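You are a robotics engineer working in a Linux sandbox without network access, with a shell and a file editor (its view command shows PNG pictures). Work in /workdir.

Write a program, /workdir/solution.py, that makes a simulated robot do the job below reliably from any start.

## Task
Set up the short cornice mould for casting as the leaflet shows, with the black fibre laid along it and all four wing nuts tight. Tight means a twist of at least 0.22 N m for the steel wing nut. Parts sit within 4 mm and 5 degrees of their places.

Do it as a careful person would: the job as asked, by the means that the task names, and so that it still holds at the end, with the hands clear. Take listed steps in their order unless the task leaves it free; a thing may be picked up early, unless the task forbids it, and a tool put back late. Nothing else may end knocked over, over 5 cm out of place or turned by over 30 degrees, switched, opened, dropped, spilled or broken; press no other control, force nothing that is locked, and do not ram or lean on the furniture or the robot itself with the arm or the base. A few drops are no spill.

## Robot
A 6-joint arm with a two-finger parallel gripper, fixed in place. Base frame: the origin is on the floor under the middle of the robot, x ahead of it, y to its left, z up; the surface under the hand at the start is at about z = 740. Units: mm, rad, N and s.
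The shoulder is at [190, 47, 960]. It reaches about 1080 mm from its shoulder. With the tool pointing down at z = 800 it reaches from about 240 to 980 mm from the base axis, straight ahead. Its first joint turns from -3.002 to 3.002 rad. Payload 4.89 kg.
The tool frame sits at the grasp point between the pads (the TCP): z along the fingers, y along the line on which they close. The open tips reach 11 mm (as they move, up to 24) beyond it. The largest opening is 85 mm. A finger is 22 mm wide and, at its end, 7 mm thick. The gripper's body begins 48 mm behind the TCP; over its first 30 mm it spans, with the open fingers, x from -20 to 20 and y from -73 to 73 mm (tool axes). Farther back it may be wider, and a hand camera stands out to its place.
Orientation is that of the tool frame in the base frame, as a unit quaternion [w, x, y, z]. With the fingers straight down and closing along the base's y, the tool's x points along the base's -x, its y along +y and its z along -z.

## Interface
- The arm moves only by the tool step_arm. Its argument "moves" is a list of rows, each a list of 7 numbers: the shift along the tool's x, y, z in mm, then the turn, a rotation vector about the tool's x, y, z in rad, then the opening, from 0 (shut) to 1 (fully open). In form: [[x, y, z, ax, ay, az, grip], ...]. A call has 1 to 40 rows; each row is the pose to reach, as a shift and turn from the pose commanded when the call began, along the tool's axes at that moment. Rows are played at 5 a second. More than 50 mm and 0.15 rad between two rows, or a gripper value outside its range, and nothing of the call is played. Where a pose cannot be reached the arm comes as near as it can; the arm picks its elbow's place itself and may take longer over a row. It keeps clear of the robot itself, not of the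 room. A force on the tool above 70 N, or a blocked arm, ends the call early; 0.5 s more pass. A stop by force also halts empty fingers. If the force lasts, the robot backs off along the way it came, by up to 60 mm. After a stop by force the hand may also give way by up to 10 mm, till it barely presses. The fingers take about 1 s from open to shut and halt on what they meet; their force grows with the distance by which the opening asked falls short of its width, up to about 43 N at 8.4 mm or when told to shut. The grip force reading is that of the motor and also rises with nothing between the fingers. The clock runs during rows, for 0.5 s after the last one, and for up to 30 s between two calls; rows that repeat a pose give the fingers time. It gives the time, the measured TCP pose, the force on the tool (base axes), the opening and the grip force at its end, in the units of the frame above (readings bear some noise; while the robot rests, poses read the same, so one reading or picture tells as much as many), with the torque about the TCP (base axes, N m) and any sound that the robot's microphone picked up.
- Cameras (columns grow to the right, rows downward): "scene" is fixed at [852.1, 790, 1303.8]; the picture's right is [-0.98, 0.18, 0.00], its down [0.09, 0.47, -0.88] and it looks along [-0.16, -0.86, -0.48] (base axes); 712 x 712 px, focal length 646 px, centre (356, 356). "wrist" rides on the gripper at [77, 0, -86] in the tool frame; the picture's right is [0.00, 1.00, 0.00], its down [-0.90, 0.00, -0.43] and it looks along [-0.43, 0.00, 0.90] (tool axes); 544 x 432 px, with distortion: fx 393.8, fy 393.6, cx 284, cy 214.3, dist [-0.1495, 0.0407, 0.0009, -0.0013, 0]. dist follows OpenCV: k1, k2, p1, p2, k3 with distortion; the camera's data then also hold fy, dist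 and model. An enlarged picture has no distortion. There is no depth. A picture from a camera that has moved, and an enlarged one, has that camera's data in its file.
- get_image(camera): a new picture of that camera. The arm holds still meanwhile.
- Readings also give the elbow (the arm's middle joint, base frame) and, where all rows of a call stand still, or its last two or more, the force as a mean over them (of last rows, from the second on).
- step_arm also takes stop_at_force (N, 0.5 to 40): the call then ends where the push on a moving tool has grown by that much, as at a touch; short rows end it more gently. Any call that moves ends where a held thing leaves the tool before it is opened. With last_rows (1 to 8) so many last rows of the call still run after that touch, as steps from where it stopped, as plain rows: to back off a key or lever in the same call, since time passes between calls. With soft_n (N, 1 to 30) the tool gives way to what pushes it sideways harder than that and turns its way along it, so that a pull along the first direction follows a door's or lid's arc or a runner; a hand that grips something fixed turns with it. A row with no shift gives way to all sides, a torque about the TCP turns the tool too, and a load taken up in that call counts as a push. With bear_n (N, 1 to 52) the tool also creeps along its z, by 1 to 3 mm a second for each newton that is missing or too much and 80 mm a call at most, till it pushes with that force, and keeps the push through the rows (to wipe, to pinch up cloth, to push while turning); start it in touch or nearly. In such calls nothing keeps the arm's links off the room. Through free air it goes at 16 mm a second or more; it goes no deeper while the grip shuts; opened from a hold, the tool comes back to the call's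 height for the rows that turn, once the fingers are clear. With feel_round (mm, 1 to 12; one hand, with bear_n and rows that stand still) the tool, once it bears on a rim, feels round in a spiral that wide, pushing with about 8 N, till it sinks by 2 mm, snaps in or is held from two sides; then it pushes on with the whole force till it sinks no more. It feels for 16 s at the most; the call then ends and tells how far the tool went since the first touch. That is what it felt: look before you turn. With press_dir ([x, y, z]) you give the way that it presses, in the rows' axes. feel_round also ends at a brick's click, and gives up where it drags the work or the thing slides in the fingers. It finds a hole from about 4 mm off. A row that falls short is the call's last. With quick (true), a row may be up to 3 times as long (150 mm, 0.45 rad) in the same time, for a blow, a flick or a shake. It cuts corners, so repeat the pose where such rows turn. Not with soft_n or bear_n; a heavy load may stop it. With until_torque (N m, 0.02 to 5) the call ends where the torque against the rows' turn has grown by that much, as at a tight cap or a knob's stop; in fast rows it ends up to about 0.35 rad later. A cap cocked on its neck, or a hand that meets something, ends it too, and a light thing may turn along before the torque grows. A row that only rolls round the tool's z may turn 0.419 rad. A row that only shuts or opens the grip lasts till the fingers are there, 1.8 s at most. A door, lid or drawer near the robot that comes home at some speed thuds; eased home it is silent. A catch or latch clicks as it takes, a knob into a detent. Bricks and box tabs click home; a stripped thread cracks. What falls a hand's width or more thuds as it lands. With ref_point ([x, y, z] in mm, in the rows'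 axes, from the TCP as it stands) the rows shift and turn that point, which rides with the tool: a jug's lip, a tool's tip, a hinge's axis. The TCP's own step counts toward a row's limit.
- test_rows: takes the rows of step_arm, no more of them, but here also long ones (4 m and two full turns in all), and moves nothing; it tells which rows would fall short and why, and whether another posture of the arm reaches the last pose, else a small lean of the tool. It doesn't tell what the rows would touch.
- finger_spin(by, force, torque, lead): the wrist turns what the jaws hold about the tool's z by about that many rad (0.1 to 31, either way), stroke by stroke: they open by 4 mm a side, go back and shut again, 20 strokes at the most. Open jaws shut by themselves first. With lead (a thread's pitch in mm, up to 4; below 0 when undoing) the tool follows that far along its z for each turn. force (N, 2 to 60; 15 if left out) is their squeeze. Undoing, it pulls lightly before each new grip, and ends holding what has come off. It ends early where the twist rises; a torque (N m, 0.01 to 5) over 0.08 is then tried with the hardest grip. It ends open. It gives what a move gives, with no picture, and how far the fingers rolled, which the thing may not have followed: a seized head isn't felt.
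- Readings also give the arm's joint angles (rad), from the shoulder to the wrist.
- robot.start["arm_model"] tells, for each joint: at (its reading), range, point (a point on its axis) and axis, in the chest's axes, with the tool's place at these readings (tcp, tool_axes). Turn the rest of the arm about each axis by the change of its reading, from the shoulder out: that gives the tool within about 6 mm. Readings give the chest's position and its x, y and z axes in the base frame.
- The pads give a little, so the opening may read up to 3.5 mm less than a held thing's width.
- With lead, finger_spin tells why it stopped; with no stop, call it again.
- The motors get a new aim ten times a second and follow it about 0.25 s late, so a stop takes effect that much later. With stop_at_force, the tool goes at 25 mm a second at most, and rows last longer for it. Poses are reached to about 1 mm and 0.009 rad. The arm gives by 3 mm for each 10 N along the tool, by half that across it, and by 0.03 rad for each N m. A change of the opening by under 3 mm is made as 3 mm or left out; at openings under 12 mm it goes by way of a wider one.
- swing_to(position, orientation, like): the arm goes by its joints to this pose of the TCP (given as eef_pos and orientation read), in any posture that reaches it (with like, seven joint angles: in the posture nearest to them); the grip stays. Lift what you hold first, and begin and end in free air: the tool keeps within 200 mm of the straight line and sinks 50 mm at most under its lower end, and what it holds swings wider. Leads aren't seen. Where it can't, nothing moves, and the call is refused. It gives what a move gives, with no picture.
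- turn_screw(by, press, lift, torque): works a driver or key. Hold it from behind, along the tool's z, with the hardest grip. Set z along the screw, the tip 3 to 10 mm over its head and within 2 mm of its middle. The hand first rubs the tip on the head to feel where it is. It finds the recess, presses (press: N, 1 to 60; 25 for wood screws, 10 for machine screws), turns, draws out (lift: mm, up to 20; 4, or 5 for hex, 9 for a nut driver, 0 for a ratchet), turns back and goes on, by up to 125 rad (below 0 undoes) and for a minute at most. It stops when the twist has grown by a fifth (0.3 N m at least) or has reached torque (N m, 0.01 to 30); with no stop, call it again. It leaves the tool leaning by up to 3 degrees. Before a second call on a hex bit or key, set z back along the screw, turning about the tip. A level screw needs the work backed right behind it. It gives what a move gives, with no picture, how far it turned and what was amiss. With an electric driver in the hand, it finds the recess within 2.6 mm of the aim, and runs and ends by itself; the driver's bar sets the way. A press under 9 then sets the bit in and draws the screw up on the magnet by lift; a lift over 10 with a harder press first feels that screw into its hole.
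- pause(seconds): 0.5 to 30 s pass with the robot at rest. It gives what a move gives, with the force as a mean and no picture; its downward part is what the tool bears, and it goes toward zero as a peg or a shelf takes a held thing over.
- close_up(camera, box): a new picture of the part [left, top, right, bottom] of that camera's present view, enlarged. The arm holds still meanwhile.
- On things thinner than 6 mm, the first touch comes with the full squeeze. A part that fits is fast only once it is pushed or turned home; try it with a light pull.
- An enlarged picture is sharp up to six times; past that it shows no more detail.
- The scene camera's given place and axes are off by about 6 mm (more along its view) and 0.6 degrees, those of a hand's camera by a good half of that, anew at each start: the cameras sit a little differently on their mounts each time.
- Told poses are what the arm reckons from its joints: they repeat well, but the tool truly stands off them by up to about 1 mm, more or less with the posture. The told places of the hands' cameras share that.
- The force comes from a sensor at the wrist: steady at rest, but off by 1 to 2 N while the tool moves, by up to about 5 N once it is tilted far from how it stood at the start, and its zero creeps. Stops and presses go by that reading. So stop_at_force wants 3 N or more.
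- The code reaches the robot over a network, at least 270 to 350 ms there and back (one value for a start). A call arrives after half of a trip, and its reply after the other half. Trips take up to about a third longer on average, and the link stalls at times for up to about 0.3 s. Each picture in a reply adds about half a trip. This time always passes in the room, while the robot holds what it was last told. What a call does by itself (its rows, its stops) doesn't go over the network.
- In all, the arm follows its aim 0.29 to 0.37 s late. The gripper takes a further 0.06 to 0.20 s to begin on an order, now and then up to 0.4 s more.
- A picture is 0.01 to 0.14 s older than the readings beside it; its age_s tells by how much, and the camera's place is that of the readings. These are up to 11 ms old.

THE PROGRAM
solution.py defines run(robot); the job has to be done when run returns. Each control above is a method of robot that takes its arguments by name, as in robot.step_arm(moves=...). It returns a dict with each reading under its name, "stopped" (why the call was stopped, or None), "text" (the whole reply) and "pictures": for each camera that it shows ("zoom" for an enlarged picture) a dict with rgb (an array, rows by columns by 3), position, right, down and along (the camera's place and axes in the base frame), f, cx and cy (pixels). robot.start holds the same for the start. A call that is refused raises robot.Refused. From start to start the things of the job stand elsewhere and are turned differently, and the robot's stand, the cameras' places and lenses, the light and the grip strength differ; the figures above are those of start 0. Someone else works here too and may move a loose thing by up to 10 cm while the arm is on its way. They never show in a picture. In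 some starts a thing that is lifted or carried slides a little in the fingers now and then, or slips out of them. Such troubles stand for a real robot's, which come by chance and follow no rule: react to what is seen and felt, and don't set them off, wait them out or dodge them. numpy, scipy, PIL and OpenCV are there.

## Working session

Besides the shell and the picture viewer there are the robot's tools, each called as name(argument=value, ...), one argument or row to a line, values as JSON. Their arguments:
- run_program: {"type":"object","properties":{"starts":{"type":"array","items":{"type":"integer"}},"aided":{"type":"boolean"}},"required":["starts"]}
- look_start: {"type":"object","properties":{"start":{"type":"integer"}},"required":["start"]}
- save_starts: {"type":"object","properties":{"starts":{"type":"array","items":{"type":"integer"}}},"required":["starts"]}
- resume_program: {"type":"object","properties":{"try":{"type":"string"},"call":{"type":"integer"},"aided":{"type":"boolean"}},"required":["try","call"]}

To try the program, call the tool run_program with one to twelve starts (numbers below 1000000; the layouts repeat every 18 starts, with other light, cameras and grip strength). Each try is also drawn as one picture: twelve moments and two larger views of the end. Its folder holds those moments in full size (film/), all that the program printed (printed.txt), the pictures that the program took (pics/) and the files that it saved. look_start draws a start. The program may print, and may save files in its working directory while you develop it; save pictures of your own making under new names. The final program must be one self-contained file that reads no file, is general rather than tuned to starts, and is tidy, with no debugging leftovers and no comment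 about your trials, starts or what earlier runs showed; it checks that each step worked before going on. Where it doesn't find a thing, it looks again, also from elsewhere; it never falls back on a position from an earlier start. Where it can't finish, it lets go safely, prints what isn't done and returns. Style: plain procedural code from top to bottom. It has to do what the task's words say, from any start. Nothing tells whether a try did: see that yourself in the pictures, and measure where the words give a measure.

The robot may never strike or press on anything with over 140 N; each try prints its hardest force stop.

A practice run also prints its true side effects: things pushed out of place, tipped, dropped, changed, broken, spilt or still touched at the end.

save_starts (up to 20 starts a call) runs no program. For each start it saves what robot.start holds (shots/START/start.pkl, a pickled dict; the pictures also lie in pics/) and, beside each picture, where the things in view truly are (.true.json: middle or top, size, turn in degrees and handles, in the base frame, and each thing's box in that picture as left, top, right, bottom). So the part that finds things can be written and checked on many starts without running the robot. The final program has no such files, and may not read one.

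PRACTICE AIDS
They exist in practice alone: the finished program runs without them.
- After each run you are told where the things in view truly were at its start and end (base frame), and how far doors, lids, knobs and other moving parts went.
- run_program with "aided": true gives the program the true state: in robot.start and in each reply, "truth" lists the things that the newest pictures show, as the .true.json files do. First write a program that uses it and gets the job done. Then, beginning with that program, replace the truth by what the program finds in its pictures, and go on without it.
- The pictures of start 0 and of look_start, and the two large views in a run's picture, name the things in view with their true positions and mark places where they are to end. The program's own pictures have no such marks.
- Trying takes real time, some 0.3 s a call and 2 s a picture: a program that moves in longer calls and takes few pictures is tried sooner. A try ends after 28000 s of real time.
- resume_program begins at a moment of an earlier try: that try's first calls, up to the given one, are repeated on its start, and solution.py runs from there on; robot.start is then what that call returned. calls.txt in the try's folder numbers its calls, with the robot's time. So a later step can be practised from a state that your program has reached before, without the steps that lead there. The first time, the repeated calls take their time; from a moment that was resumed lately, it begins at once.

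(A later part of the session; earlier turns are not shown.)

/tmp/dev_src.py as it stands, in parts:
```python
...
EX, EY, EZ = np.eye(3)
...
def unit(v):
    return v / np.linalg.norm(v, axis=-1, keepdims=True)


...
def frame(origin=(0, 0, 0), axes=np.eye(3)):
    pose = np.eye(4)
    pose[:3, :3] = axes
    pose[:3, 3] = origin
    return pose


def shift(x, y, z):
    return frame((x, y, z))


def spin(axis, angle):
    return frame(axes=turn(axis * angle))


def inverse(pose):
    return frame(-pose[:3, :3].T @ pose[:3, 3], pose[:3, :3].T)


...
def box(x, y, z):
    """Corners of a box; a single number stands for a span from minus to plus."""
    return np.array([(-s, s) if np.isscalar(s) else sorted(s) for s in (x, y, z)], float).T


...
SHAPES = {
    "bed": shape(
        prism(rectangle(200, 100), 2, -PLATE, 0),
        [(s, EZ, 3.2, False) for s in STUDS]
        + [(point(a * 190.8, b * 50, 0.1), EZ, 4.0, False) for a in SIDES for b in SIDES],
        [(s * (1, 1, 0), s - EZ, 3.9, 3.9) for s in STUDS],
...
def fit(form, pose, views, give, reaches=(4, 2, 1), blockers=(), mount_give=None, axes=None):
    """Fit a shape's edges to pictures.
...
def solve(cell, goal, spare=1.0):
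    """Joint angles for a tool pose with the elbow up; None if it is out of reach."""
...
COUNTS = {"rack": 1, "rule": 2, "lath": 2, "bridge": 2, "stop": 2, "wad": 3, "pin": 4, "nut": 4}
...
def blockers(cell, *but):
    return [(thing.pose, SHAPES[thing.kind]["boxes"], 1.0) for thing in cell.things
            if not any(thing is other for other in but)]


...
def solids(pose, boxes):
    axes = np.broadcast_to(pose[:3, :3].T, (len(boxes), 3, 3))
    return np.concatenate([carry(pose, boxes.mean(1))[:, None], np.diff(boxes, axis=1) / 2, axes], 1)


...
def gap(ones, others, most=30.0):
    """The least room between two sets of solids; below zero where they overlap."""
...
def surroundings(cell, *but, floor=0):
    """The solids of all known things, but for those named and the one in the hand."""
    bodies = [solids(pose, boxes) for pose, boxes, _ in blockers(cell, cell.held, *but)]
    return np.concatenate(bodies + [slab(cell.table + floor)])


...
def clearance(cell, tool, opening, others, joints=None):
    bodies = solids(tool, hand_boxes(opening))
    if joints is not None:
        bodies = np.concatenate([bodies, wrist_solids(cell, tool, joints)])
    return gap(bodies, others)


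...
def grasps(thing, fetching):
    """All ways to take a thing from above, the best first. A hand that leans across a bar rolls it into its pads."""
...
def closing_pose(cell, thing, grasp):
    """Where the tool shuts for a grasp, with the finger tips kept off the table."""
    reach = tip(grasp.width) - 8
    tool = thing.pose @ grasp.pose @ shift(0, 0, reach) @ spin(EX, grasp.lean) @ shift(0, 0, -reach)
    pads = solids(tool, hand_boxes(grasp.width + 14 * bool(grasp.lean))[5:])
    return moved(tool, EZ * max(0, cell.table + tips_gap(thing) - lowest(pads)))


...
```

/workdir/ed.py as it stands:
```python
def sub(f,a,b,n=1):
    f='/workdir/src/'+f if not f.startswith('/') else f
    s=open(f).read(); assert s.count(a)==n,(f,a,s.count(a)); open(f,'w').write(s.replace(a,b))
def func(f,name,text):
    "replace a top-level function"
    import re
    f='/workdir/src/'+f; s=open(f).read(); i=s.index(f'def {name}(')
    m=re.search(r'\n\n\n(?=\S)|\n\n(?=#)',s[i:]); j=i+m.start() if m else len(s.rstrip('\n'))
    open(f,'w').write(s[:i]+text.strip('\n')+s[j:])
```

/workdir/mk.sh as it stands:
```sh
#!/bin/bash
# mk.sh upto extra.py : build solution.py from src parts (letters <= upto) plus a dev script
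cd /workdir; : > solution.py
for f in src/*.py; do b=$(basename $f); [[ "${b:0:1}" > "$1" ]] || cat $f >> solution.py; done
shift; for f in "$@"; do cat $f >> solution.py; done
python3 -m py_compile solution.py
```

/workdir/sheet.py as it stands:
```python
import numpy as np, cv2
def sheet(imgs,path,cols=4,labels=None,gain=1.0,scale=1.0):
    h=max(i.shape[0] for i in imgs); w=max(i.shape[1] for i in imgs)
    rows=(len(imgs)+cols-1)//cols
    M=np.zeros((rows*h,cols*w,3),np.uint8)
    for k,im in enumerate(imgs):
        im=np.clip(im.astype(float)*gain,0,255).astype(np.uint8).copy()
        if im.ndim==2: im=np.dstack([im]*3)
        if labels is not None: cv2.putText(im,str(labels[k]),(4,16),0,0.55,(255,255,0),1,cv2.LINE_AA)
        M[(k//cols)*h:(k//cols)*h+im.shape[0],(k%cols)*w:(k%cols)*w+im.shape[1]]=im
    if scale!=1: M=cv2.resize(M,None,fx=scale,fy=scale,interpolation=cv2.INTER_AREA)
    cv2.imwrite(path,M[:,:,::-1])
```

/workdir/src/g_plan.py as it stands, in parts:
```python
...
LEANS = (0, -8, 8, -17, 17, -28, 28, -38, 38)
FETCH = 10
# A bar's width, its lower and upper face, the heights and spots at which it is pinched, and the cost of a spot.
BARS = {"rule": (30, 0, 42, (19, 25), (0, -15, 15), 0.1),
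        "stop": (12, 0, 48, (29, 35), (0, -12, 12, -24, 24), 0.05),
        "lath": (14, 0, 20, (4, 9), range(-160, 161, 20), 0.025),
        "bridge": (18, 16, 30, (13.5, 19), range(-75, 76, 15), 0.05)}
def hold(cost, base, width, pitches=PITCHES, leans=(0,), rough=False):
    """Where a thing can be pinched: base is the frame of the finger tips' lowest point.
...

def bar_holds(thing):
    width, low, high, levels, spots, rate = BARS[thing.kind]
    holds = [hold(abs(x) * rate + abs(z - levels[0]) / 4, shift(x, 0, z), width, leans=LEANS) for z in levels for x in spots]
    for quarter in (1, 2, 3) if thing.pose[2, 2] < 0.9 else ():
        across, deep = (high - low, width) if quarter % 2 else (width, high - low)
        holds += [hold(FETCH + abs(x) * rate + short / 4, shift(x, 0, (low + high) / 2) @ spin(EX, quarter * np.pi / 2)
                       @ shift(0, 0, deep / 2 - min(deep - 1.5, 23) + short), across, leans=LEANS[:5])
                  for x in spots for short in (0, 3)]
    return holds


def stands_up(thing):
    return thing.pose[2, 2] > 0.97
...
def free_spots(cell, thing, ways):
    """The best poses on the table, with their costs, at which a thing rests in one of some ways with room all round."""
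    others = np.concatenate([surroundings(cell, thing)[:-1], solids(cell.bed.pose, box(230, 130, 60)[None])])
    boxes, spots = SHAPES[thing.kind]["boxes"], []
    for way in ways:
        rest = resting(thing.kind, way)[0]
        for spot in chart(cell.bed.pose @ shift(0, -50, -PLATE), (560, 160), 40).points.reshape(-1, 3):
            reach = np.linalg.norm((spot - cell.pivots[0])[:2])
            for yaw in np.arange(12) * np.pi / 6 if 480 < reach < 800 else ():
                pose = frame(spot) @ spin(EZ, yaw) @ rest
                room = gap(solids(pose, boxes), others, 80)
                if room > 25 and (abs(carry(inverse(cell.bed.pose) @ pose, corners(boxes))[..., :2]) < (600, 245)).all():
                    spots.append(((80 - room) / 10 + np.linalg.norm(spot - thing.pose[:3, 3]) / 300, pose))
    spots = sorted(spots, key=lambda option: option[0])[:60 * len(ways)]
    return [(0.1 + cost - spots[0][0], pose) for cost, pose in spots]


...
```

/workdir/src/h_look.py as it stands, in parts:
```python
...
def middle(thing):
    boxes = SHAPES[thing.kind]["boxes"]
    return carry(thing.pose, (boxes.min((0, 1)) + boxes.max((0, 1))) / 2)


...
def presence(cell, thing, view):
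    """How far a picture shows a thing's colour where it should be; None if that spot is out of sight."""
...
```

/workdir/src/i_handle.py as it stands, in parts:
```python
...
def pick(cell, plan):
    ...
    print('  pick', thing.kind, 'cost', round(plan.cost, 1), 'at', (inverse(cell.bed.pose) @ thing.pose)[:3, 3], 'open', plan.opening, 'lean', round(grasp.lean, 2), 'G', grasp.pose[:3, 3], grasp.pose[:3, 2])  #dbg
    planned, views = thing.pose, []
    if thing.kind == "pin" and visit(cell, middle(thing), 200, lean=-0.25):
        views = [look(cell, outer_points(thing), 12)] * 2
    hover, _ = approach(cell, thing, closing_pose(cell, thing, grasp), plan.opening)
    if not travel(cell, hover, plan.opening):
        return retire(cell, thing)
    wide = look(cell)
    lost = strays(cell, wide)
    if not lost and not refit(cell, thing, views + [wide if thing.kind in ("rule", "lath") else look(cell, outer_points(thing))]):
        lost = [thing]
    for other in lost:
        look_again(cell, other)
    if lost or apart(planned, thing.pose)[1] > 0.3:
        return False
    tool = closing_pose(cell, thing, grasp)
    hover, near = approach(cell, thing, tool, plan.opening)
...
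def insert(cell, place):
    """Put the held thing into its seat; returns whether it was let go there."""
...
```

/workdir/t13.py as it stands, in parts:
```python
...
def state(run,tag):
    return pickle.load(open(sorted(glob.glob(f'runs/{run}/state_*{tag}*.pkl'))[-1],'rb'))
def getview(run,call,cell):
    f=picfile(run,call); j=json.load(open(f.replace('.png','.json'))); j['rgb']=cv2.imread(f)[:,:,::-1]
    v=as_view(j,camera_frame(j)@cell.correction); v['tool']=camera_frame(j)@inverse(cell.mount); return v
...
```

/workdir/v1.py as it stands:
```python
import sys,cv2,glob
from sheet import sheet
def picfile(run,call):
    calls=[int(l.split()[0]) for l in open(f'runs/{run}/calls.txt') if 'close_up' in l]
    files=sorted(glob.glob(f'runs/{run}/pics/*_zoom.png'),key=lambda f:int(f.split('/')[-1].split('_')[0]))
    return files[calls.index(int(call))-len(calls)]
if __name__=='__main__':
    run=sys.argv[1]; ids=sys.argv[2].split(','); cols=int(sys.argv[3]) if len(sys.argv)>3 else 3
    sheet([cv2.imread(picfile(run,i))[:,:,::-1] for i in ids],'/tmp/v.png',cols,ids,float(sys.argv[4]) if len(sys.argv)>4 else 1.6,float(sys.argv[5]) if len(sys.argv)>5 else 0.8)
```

```bash
cd /workdir && ls runs/030_start6 && cat t13.py ed.py lg.sh && tail -30 runs/030_start6/log.txt | cut -c1-220
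```

```text
calls.txt
film
film.png
log.txt
pics
printed.txt
solution.py
state_0046_far_side_rule.pkl
from dev import *
from v1 import picfile
g=load('k'); globals().update({k:v for k,v in g.items() if not k.startswith('__')})
np.set_printoptions(suppress=True, precision=2, linewidth=250)
def state(run,tag):
    return pickle.load(open(sorted(glob.glob(f'runs/{run}/state_*{tag}*.pkl'))[-1],'rb'))
def getview(run,call,cell):
    f=picfile(run,call); j=json.load(open(f.replace('.png','.json'))); j['rgb']=cv2.imread(f)[:,:,::-1]
    v=as_view(j,camera_frame(j)@cell.correction); v['tool']=camera_frame(j)@inverse(cell.mount); return v
if __name__=='__main__':
    ims=[]
    for run,calls,tag in (('028_start2',(155,),'left_fibre'),('026_start2',(556,558,580,582),'left_fibre')):
        cell,places,n=state(run,tag)
        for c in calls:
            v=getview(run,c,cell)
            for sx in (-1,1):
              for sy in (-1,1):
                gr=chart(cell.bed.pose@shift(sx*158,sy*68,42),(14,14),0.1); u,d=project(v,gr.points)
                if not in_picture(v,u).all(): continue
                im=np.clip(sample(v['rgb'],u)*1.7,0,255).astype(np.uint8)
                for y in (60,65,67,):
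                    r=int(140+(sy*y-sy*68)*10); im[r,::6]=(0,255,255)
                for x in (151,165):
                    r=int(140+(sx*x-sx*158)*10); im[::6,r]=(0,255,255)
                ims.append(im)
    sheet(ims,'/tmp/v.png',4)
def sub(f,a,b,n=1):
    f='/workdir/src/'+f if not f.startswith('/') else f
    s=open(f).read(); assert s.count(a)==n,(f,a,s.count(a)); open(f,'w').write(s.replace(a,b))
def func(f,name,text):
    "replace a top-level function"
    import re
    f='/workdir/src/'+f; s=open(f).read(); i=s.index(f'def {name}(')
    m=re.search(r'\n\n\n(?=\S)|\n\n(?=#)',s[i:]); j=i+m.start() if m else len(s.rstrip('\n'))
    open(f,'w').write(s[:i]+text.strip('\n')+s[j:])
#!/bin/bash
# lg.sh run from to width : compact log
sed -n "/${2:-.}/,/${3:-ZZZ}/p" /workdir/runs/$1/log.txt | sed 's/  *\[pic \([0-9]*\) \]/ #\1/g; s/stopped in row/row/; s/; the commanded.*one//; s/; the commanded.*got//; s/  */ /g' | grep -v -E "presence \[\]|under |depth error" | cut -c1-${4:-150}
  found wad 0.75 0.99 [-379.2   75.7  -17.6] up [-0. -0.  1.]
  found wad 0.68 0.93 [-490.2    5.   -17.5] up [-0. -0.  1.]
  found pin 0.91 0.95 [ 422.5 -149.8  -17.9] up [ 0. -0.  1.]
  found pin 0.91 0.88 [ 43.6 131.8 -17.9] up [ 0. -0.  1.]
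  found pin 0.9 0.87 [153.4 159.7 -17.9] up [ 0. -0.  1.]
  found pin 0.86 0.91 [ 420.1 -188.1  -17.8] up [-0. -0.  1.]
  found nut 0.81 0.84 [ 306.6 -208.2  -10.3] up [0. 1. 0.]
  found nut 0.8 0.91 [481.6  36.5 -10.7] up [0. 1. 0.]
  found nut 0.8 0.82 [ 223.3 -139.4  -10.7] up [-0.  1.  0.]
  found nut 0.82 0.76 [387.8 163.  -10.5] up [-0.  1.  0.]
== far_side_rule call 46 t=74 cpu=19
  pick rule cost 1.8 at [  -8.2 -157.3  -17.1] open 46 lean 0.0 G [ 0.   0.  42.7] [ 0.  0. -1.]
      [pic 48 ]    presence []
    grooves [0.0, 0.0]
    refit rule 0.99 [ 0.9 -0.7  0.1] [-0.   0.8  0.6]
    down True [ 0.4 -0.1  0. ] [ 0.   0.3 -0.1]
    shut 29.9 27.0 [-0.2  0.2  0.1]
      [pic 56 ]    in hand rule 1.0 [-0.6 -0.1 -0.5] [ 2.7 -2.7 -1.1] w 29.9
    INJECT rule [  -7.5 -112.2   73.9]
    LOST rule 0.0 [ -6.8 -70.7  78.2]
  look again rule
      [pic 62 ]      [pic 64 ]      [pic 66 ]    suspect [ -11.3 -189.5    7.2] 0.84
      [pic 68 ]      [pic 70 ]      [pic 72 ]    recognise rule [(0.87, 0.52), (0.9, 0.52), (0.88, 0.59), (0.92, 0.57), (0.93, 0.57), (0.8, 0.45), (1.32, 0.99), (0.8, 0.52)]
    grooves [0.0, 0.0]
    seen 0.99 [ -11.5 -197.7   34.6] up [-0.0, 0.27, -0.96] yaw -180
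  fetch rule False
  fetch rule False
  fetch rule False
FAILED far side rule
Not done: far side rule, near side rule, far left wing nut, far right wing nut, near left wing nut, near right wing nut, left end stop, right end stop, left fibre wad, middle fibre wad, right fibre wad, far lath, near la
```

```bash
cd /workdir && cat t10.py dev.py v1.py v2.py
```

```text
from dev import *
g=load(); globals().update(g)
np.set_printoptions(suppress=True,precision=1,linewidth=200)
def mkcell(L):
    D=pickle.load(open(f'data/{L}.pkl','rb'))
    st=dict(D['start'],pictures={'wrist':D['lens']})
    cell=connect(SimpleNamespace(start=st))
    cell.things=[SimpleNamespace(kind=k,pose=p,fixed=False,misses=[],placed=False,odd=False,examined=False) for k,p in pickle.load(open(f'data/things{L}.pkl','rb'))]
    cell.bed=cell.things[0]; cell.table=cell.bed.pose[2,3]-18
    return cell
if __name__=='__main__':
  for L in [int(a) for a in sys.argv[1:]] or range(18):
    cell=mkcell(L); t0=time.time(); out=[]
    for pl in mould():
        goals=stands(cell) if pl.kind=='nut' else variants(pl.kind,seat(cell,pl))
        C=[t for t in cell.things if t.kind==pl.kind and not t.fixed]
        P=[p for p in (plan_pick(cell,t,goals) for t in C) if p]; tag=''
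        if not P: P=[p for p in (plan_pick(cell,t,next(parking(cell,t)),True) for t in C) if p]; tag='FETCH '
        if P:
            p=min(P,key=lambda p:p.cost); t=p.thing
            tool=closing_pose(cell,t,p.grasp); tilt=np.degrees(np.arccos(min(1,-tool[2,2])))
            if tag:
                t1=time.time(); S=next(parking(cell,t)); b=best_goal(cell,t.kind,p.grasp.pose,p.grasp.width,S,surroundings(cell,t,floor=-3)); tag+=f'{len(S)} {b and (inverse(cell.bed.pose)@b[1])[:2,3]} '
            if tag or tilt>25 or p.opening-p.grasp.width<9 or p.cost>4.5 or p.grasp.lean: out.append(f"{tag}{pl.kind}:c{p.cost:.1f} t{tilt:.0f} l{np.degrees(p.grasp.lean):.0f} w{p.grasp.width:.0f}+{p.opening-p.grasp.width:.0f} x{p.grasp.pose[0,3]:.0f}")
        else:
            t=C[0]; out.append(f"**{pl.kind} NONE at {(inverse(cell.bed.pose)@t.pose)[:2,3]} r={np.linalg.norm(t.pose[:2,3]-[60,0]):.0f}**")
        t.fixed=True; t.pose=seat(cell,pl); pl.thing=t
    print(L,f'{time.time()-t0:.0f}s',' | '.join(out),flush=True)
import glob,pickle,os,sys,json,time
import numpy as np,cv2
from sheet import sheet
def load(upto='z'):
    g={}
    src=''.join(open(f).read() for f in sorted(glob.glob('/workdir/src/*.py')) if os.path.basename(f)[0]<=upto)
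    open('/tmp/dev_src.py','w').write(src)
    exec(compile(src,'/tmp/dev_src.py','exec'),g); return g
def draw(g,view,items,gain=1.3):
    im=np.clip(view['rgb']*gain,0,255).astype(np.uint8).copy()
    for form,pose in items:
        if isinstance(form,str): form=g['SHAPES'][form]
        eye=g['carry'](g['inverse'](pose),view['eye'][:3,3])
        if not len(form['edges']) and not form['rings']:
            form=g['shape']([e for b in form['boxes'] for e in g['prism']([(b[0,0],b[0,1]),(b[1,0],b[0,1]),(b[1,0],b[1,1]),(b[0,0],b[1,1])],2,b[0,2],b[1,2])])
        P,_=g['outline'](form,eye,np.clip(8*np.linalg.norm(eye)/view['f'],0.7,6))
        u,d=g['project'](view,g['carry'](pose,P))
        for x,y in u[(d>20)&g['in_picture'](view,u)]: cv2.circle(im,(int(x*16),int(y*16)),12,(0,255,255),-1,cv2.LINE_AA,4)
    return im
def data(g,L):
    D=pickle.load(open(f'/workdir/data/{L}.pkl','rb'))
    for k in ('first','cal','survey','leaf'):
        for v in D[k]: v['soft']=cv2.GaussianBlur(v['rgb'].astype(np.float32),(0,0),0.8)
    D['scene']['soft']=cv2.GaussianBlur(D['scene']['rgb'].astype(np.float32),(0,0),0.8)
    return D
def truth(L): return json.load(open(f'/workdir/shots/{L}/pics/000_scene.true.json'))['things']
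KIND={'green side rule':'rule','red end stop':'stop','pine lath':'lath','blue bridge':'bridge','fibre wad':'wad','brass pin':'pin','steel wing nut':'nut'}
def true_poses(g,things):
    out=[]
    for t in things:
        k=KIND.get(t['name'])
        if k is None: continue
        yaw=np.radians(t['yaw'])+(np.pi/2 if k in('stop','bridge') else 0)
        out.append((k,g['frame']([t['centre'][0],t['centre'][1],t['foot_top_z'][0]],g['turn'](g['EZ']*yaw)),t))
    return out
def d0(g):
    V=pickle.load(open('/workdir/d0.pkl','rb'))
    C=g['frame']([1.06,0.22,-4.36],g['turn'](np.array([0,0.48,0.33])/300))
    return [dict(g['as_view'](v['pic'],g['camera_frame'](v['pic'])@C),tag=v['tag']) for v in V]
import sys,cv2,glob
from sheet import sheet
def picfile(run,call):
    calls=[int(l.split()[0]) for l in open(f'runs/{run}/calls.txt') if 'close_up' in l]
    files=sorted(glob.glob(f'runs/{run}/pics/*_zoom.png'),key=lambda f:int(f.split('/')[-1].split('_')[0]))
    return files[calls.index(int(call))-len(calls)]
if __name__=='__main__':
    run=sys.argv[1]; ids=sys.argv[2].split(','); cols=int(sys.argv[3]) if len(sys.argv)>3 else 3
    sheet([cv2.imread(picfile(run,i))[:,:,::-1] for i in ids],'/tmp/v.png',cols,ids,float(sys.argv[4]) if len(sys.argv)>4 else 1.6,float(sys.argv[5]) if len(sys.argv)>5 else 0.8)
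import cv2,sys
from v1 import picfile
from sheet import sheet
L=[(a.split(':')[0],int(i)) for a in sys.argv[2:] for i in a.split(':')[1].split(',')]
cols,gain,scale=[float(x) for x in sys.argv[1].split(',')]
sheet([cv2.imread(picfile(r,i))[:,:,::-1] for r,i in L],'/tmp/v.png',int(cols),[f'{r[4:]} {i}' for r,i in L],gain,scale)
```

```bash
cd /workdir && python3 v1.py 030_start6 68,70,72 3 1.4 0.8
```

```text
(no output)
```

View /tmp/v.png

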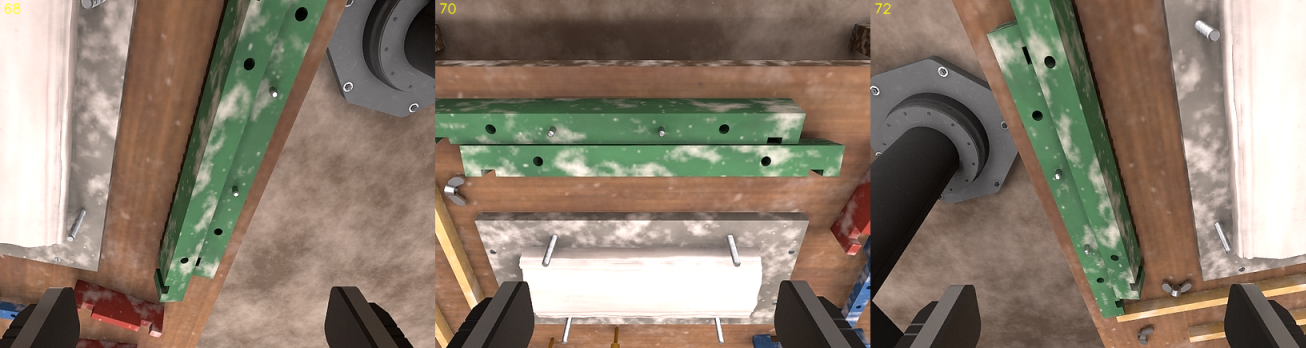

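```bash
cd /workdir && for f in runs/02[4-9]*/log.txt; do echo "$f: $(grep -c . $f) $(grep -E 'LOST|SLID|SOUND' $f | cut -c1-110 | tr '\n' ';' | sed 's/  */ /g' | cut -c1-700)"; done
```

```text
runs/026_start0/log.txt: 233 
runs/026_start2/log.txt: 343 
runs/027_start2/log.txt: 22 
runs/028_start2/log.txt: 182  SLID wad 146 0.84 [ 9.3 -1.6 -11. ] [ -2.8 -225. -9.3]; SLID wad 146 0.98 [ 2.8 -0.4 -2.6] [ -4.2 -312.8 -14.7]; SLID wad 149 0.93 [ 0.9 -0.1 0.1] [ -2.6 -331. -14.6]; SLID wad 177 0.66 [-3. -0.9 -0.5] [ 10.1 -49. 24.8]; SLID wad 181 0.86 [-4. -3.6 2.2] [-2.1 75.4 61.1]; SLID wad 183 0.79 [-3.9 -2.5 3.6] [ 4.7 126.7 -11.9]; SLID wad 266 0.68 [2.7 1.8 1.9] [-10.8 186.3 -37.3]; SLID wad 266 0.66 [2.7 1.9 1.7] [ -9.8 181.9 -37. ]; SLID wad 271 0.73 [1.4 0.6 2.1] [ 7.2 172. -27.4]; SLID wad 358 0.71 [ 6.8 1.7 -6.2] [ -2.1 85.5 -53.4]; SLID wad 358 0.72 [ 4.1 0.7 -3.6] [ 4. 165.5 -55.5]; SLID wad 361 0.74 [ 3.1 1. -2.6] [ -3.6 204.7 -38.8]; SLID wad 365 0.76 [1.2 1.1 0.3] [ -0.9 -63.8 -12.9]; SL
runs/028_start3/log.txt: 227  SLID stop 107 0.71 [-5.6 -0.2 8.3] [-5.2 49.5 -4.2]; SLID stop 159 0.7 [-5.8 -0.3 8.1] [-3.3 64.3 -5.8]; SLID stop 208 0.8 [-4.8 -0.1 8.1] [ 0.1 10.8 -14.4]; SLID stop 257 0.77 [-5.8 0.1 9.7] [-9.4 49.6 -1.1];
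runs/029_start2/log.txt: 545  LOST nut 21.6 stopped in row 4: the held thing left the tool; the commanded pose is now the measured one [; SLID nut 344 0.96 [-0.1 0.5 4.8] [454.6 -5.8 5.5]; SLID nut 344 0.96 [ 1.6 -1.3 2.1] [454.9 -6.3 3.6]; SLID nut 347 0.96 [ 1.6 -1.4 1.9] [442.2 -9.6 6. ]; SLID nut 491 0.95 [0.2 0.1 5. ] [444. -6.3 2.4]; SLID nut 491 0.95 [ 1.8 -1.6 2.4] [445.5 -6.9 2.7]; SLID nut 494 0.97 [ 1.9 -1.7 2.3] [445.1 -6. -0.6]; SLID wad 655 0.93 [-1.9 0.2 2.3] [ 0.9 51.6 -3. ]; SLID wad 669 0.95 [1.4 1.9 3.5] [ 0.5 47.8 -5.3]; SLID wad 719 0.92 [3.5 0.5 5.8] [ 1.8 -59.5 6.5]; SLID wad 719 0.94 [ 0.5 -0.6 0.8] [ 2.4 -72.6 7.7]; SLID wad 722 0.85 [-1.3 -0.5 -1. ] [ 0.8 -53.1 -0.4]; SLID pin 983 0.73 [ 4.1 -2
runs/029_start3/log.txt: 479  SLID nut 218 0.76 [ 0.1 1.6 -0.5] [-94.8 -68.2 53.1]; SLID wad 696 0.97 [-0.4 -1.7 2.7] [ 3. 72.2 -10.8]; SLID wad 795 0.86 [-0.2 -0.8 1.3] [ 3.2 51.5 -15.9]; SLID wad 798 0.93 [ 0.2 -0.6 0.7] [ 3. 62. -6.7]; SLID wad 815 0.93 [-0.4 -1.3 1.6] [ 3.1 66.9 -3.4]; SLID pin 981 0.94 [-0.5 -1.8 -4.3] [38.6 7.6 -0.1];
runs/029_start4/log.txt: 577  SLID nut 211 0.98 [ 0.3 -0.2 -0.2] [-65.4 -4.8 -3.9]; SLID wad 682 0.29 [-8.9 -8.5 10.7] [ -57.3 -102.3 222.8]; SLID wad 684 0.21 [-0.2 -0.3 5.3] [ -9. 69.9 116.9]; LOST wad 32.7 stopped in row 3: the held thing left the tool; the commanded pose is now the measured one [; LOST wad 32.7 None [-332.1 -233.6 67.5]; LOST wad 32.3 None [-319.8 -209.8 67.5]; SLID wad 905 0.83 [-0.3 1.5 2.3] [-72.2 30.4 237.7]; SLID wad 905 0.88 [-0.3 1.5 2. ] [-55.9 25.5 263.4]; SLID wad 908 0.91 [-0.5 1.1 1.9] [-51.9 2.2 305.1]; LOST wad 33.3 None [-399.3 -165.5 67. ]; LOST wad 32.7 None [-399.3 -165.1 66.9]; SOUND 1056 heard: thud; LOST bridge 0.0 stopped in row 4: the held thing left the tool; the commanded po
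runs/029_start5/log.txt: 465  SLID nut 97 0.86 [1.5 1.3 2.2] [14.1 3.5 -1.6]; SLID nut 333 0.7 [0.4 3.9 5.7] [-34.1 -32.5 11. ]; SLID nut 333 0.71 [-0.2 1.1 0.9] [-84. -19.3 30.3]; SLID nut 336 0.66 [-0.3 0.4 0.4] [-75.8 -5.9 0.3]; SLID nut 338 0.78 [ 5.9 5.5 -0.5] [-592.2 -23.5 -30.6]; SLID nut 418 0.77 [-12. 3.4 5.5] [ 9.6 -27.4 97. ]; SLID nut 418 0.81 [-0.6 2.6 -0.1] [ 6.8 -15.8 99.7]; SLID nut 421 0.83 [-0.1 2.5 -0.4] [ 6.9 -13.6 101.9]; SOUND 422 heard: thud; LOST nut 0.0 stopped in row 9: the held thing left the tool; the commanded pose is now the measured one [5; SLID wad 656 0.9 [-1.7 0.1 3.5] [ 0.2 56.1 -6.7]; SLID wad 697 0.94 [-0.7 -0.9 1.5] [ 0.3 52.8 0.3]; SLID wad 721 0.9 [ 0.6 0.3 -1. ] [ -4. -22. 81.1];
runs/029_start7/log.txt: 458  SLID rule 81 0.91 [-2.1 -1.8 1.6] [ -3.9 -43.9 2.1]; SLID bridge 873 0.97 [-0.1 2.6 -1.9] [19.4 32.7 10.8];
runs/029_start8/log.txt: 568  SLID stop 566 1.0 [-2.1 -1.5 -1.9] [ 0.6 39. 1.1]; SLID stop 593 0.97 [-4.6 -4.7 5. ] [ -3.9 144.1 4.7]; SLID wad 629 0.92 [-2.2 -0.8 3.6] [ 1.5 -28.8 21.6]; SLID wad 675 0.98 [2.9 2.3 4.6] [ 0.5 -55.1 2.4]; SLID wad 698 0.9 [-0.6 1.8 1.9] [ 80.7 -12.3 -260.1]; SLID wad 698 0.91 [-0.5 2. 1.8] [ 73.6 -15.2 -261.6]; SLID wad 701 0.84 [-0.1 1.3 1.1] [ 34.8 -35.7 -305.3]; SLID wad 812 0.95 [ 1.3 -1.7 3.8] [ 0.5 -39.3 19.8]; SLID pin 997 0.61 [ 0.1 -2.9 -0.3] [-47.6 4.7 1.4]; SLID pin 997 0.64 [ 0.3 -2.8 -0.1] [-42.8 0.8 2.8];
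```

```bash
cd /workdir && cat > t19.py <<'E'
from t13 import *
cell,places,n=state('030_start6','far_side')
R=[t for t in cell.things if t.kind=='rule']
for t in R: print((inverse(cell.bed.pose)@t.pose)[:3,3])
t=min(R,key=lambda t:abs((inverse(cell.bed.pose)@t.pose)[1,3]+157))
up=unit(np.array([0,0.27,-0.96])); up=cell.bed.pose[:3,:3].T@up; print(up)
views=[getview('030_start6',c,cell) for c in (68,70,72)]
x=np.array([-1.,0,0]); up=unit(up-x*(x@up))
pose=cell.bed.pose@frame((-11.5,-197.7,34.6),np.c_[x,np.cross(up,x),up])
t.pose,share,_=fit(SHAPES['rule'],pose,views,(4,4,4,.2,.2,.2),(5,3,2,1),blockers(cell,t)); print(share,inverse(cell.bed.pose)@t.pose)
t.odd=True
pickle.dump((cell,places,t),open('/tmp/c6.pkl','wb'))
others=surroundings(cell,t,floor=-3)
G=grasps(t,True); print(len(G))
for gr in G[:2000]:
    tool=closing_pose(cell,t,gr); j=solve(cell,tool)
    if j is not None and gr.lean==0 and abs(gr.pose[0,3])<1: print(round(gr.cost,1),gr.pose[:3,3],gr.width,round(clearance(cell,tool,gr.width+5,others[:-1],j),1))
E
python3 t19.py | head -30
```

```text
[  29.68 -223.97  -17.48]
[  -8.18 -157.31  -17.09]
[-0.27 -0.   -0.96]
0.9929824561403509 [[  -1.     -0.      0.    -11.54]
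 [  -0.      0.96    0.27 -197.7 ]
 [  -0.      0.27   -0.96   34.61]
 [   0.      0.      0.      1.  ]]
660
10.0 [ 0.   -0.   -0.71] 30 -14.2
10.0 [ 0.   -0.   -0.71] 30 -14.2
10.8 [ 0.   -0.   -3.71] 30 -12.0
10.8 [ 0.   -0.   -3.71] 30 -12.0
```

```bash
cd /workdir && for r in 029_start2 029_start4 029_start5; do grep -B6 -E "LOST (nut|bridge)" runs/$r/log.txt | grep -E "pick|shut|LOST|in hand" | sed 's/  */ /g' | cut -c1-200 | tail -5; echo; done; sed -n 1,12p runs/029_start4/printed.txt | cut -c1-400
```

```text
 shut 40.8 [0.2 0.1 0.1]
 [pic 329 ] in hand nut 0.98 [-0.2 1.8 1.1] [-9.8 -4.3 -2.4] w 40.8
 in hand nut 0.98 [-0.2 0.5 -0.1] [-10.8 -4.4 -2.4] w 40.8
 LOST nut 21.6 stopped in row 4: the held thing left the tool; the commanded pose is now the measured one [ 409.7 -175.7 74.1]

 shut 18.2 [-1.1 -0.2 -0.1]
 [pic 1055 ] in hand bridge 0.95 [0.1 0.1 0.3] [-1.9 1.2 0.4] w 18.2
 LOST bridge 0.0 stopped in row 4: the held thing left the tool; the commanded pose is now the measured one [-143. 42.9 112.7]

 [pic 421 ] in hand nut 0.83 [ 0.1 -0.4 2.5] [ 6.9 -13.6 101.9] w 9.1
 LOST nut 0.0 stopped in row 9: the held thing left the tool; the commanded pose is now the measured one [521.3 -81.3 96.4]

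eft wing nut
    retire None
FAILED near right wing nut
    LOST wad 32.7 stopped in row 3: the held thing left the tool; the commanded pose is now the measured one [-332.1 -233.9   28.1]
    LOST wad 32.7 None [-332.1 -233.6   67.5]
    retire None
    LOST wad 32.3 None [-319.8 -209.8   67.5]
    retire None
    LOST wad 33.3 None [-399.3 -165.5   67. ]
    LOST wad 32.7 None [-399.3 -165.1   66.9]
    SOUND 1056 heard: thud
    LOST bridge 0.0 stopped in row 4: the held thing left the tool; the commanded pose is now the measured one [-143.    42.9  112.7]
```

```bash
cd /workdir && cat > /tmp/e.py <<'E'
import sys; sys.path.insert(0,'/workdir')
from ed import *
func('g_plan.py','bar_holds','''
def bar_holds(thing):
    width, low, high, levels, spots, rate = BARS[thing.kind]
    holds = [hold(abs(x) * rate + abs(z - levels[0]) / 4, shift(x, 0, z), width, leans=LEANS) for z in levels for x in spots]
    for quarter in range(4) if thing.odd else ():
        across, deep = (high - low, width) if quarter % 2 else (width, high - low)
        top = shift(0, 0, (low + high) / 2) @ spin(EX, quarter * np.pi / 2) @ shift(0, 0, deep / 2)
        holds += [hold(FETCH + abs(x) * rate + 40 / bite, shift(x, 0, -bite) if False else shift(x, 0, 0) @ top @ shift(0, 0, -bite), across, leans=LEANS[:5])
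                  for x in spots for bite in min(deep - 1.5, 23) * np.array([1, 0.75, 0.45])
                  if (thing.pose @ top)[2, 2] > -0.3]
    return holds
'''.replace("shift(x, 0, -bite) if False else ",""))
sub('g_plan.py','''hold(FETCH + abs(x) * rate + 40 / bite, shift(x, 0, 0) @ top @ shift(0, 0, -bite), across, leans=LEANS[:5])
                  for x in spots''','''hold(FETCH + abs(x) * rate + 40 / bite, shift(x, 0, 0) @ top @ shift(0, 0, -bite), across,
                       leans=LEANS[:5])
                  for x in spots''')
sub('g_plan.py','(19, 25), (0, -15, 15), 0.1)','(19, 25), (0, -15, 15, -30, 30), 0.1)')
func('h_look.py','strays','''
def strays(cell, view, target):
    """The loose things round a target that a picture shows not to be where they were."""
    near = [thing for thing in cell.things if thing.kind in COUNTS and not thing.placed and not thing.examined
            and gap(solids(thing.pose, SHAPES[thing.kind]["boxes"]), solids(frame(middle(target)), box(1, 1, 1)[None]), 200) < 170]
    levels = [(presence(cell, thing, view), thing) for thing in near]
    print('    presence', [(t.kind, round(float(v), 2)) for v, t in levels if v is not None and v < 0.6])  #dbg
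    return [thing for level, thing in levels if level is not None and level < 0.25]
''')
sub('i_handle.py','strays(cell, wide)','strays(cell, wide, thing)')
sub('g_plan.py','< (600, 245)).all()','< (590, 235)).all()')
E
python3 /tmp/e.py && grep -h "presence \[(" runs/029*/log.txt runs/030*/log.txt | sed 's/.*presence//' | sort | uniq -c | sort -rn | head -30
```

```text
      1  [('wad', 0.0)]
      1  [('pin', 0.03), ('pin', 0.26)]
      1  [('pin', 0.03), ('pin', 0.0)]
      1  [('pin', 0.01), ('pin', 0.14)]
      1  [('pin', 0.0), ('pin', 0.33)]
      1  [('pin', 0.0), ('pin', 0.28)]
      1  [('pin', 0.0), ('pin', 0.24)]
      1  [('pin', 0.0), ('pin', 0.15)]
      1  [('pin', 0.0), ('pin', 0.13)]
      1  [('pin', 0.0), ('pin', 0.07)]
      1  [('pin', 0.0), ('pin', 0.04)]
      1  [('nut', 0.58)]
      1  [('nut', 0.56)]
      1  [('nut', 0.0)]
      1  [('bridge', 0.39)]
```

```bash
cd /workdir && echo '{}' > cfg.json && ./mk.sh z x_dev.py
```

```text
(no output)
```

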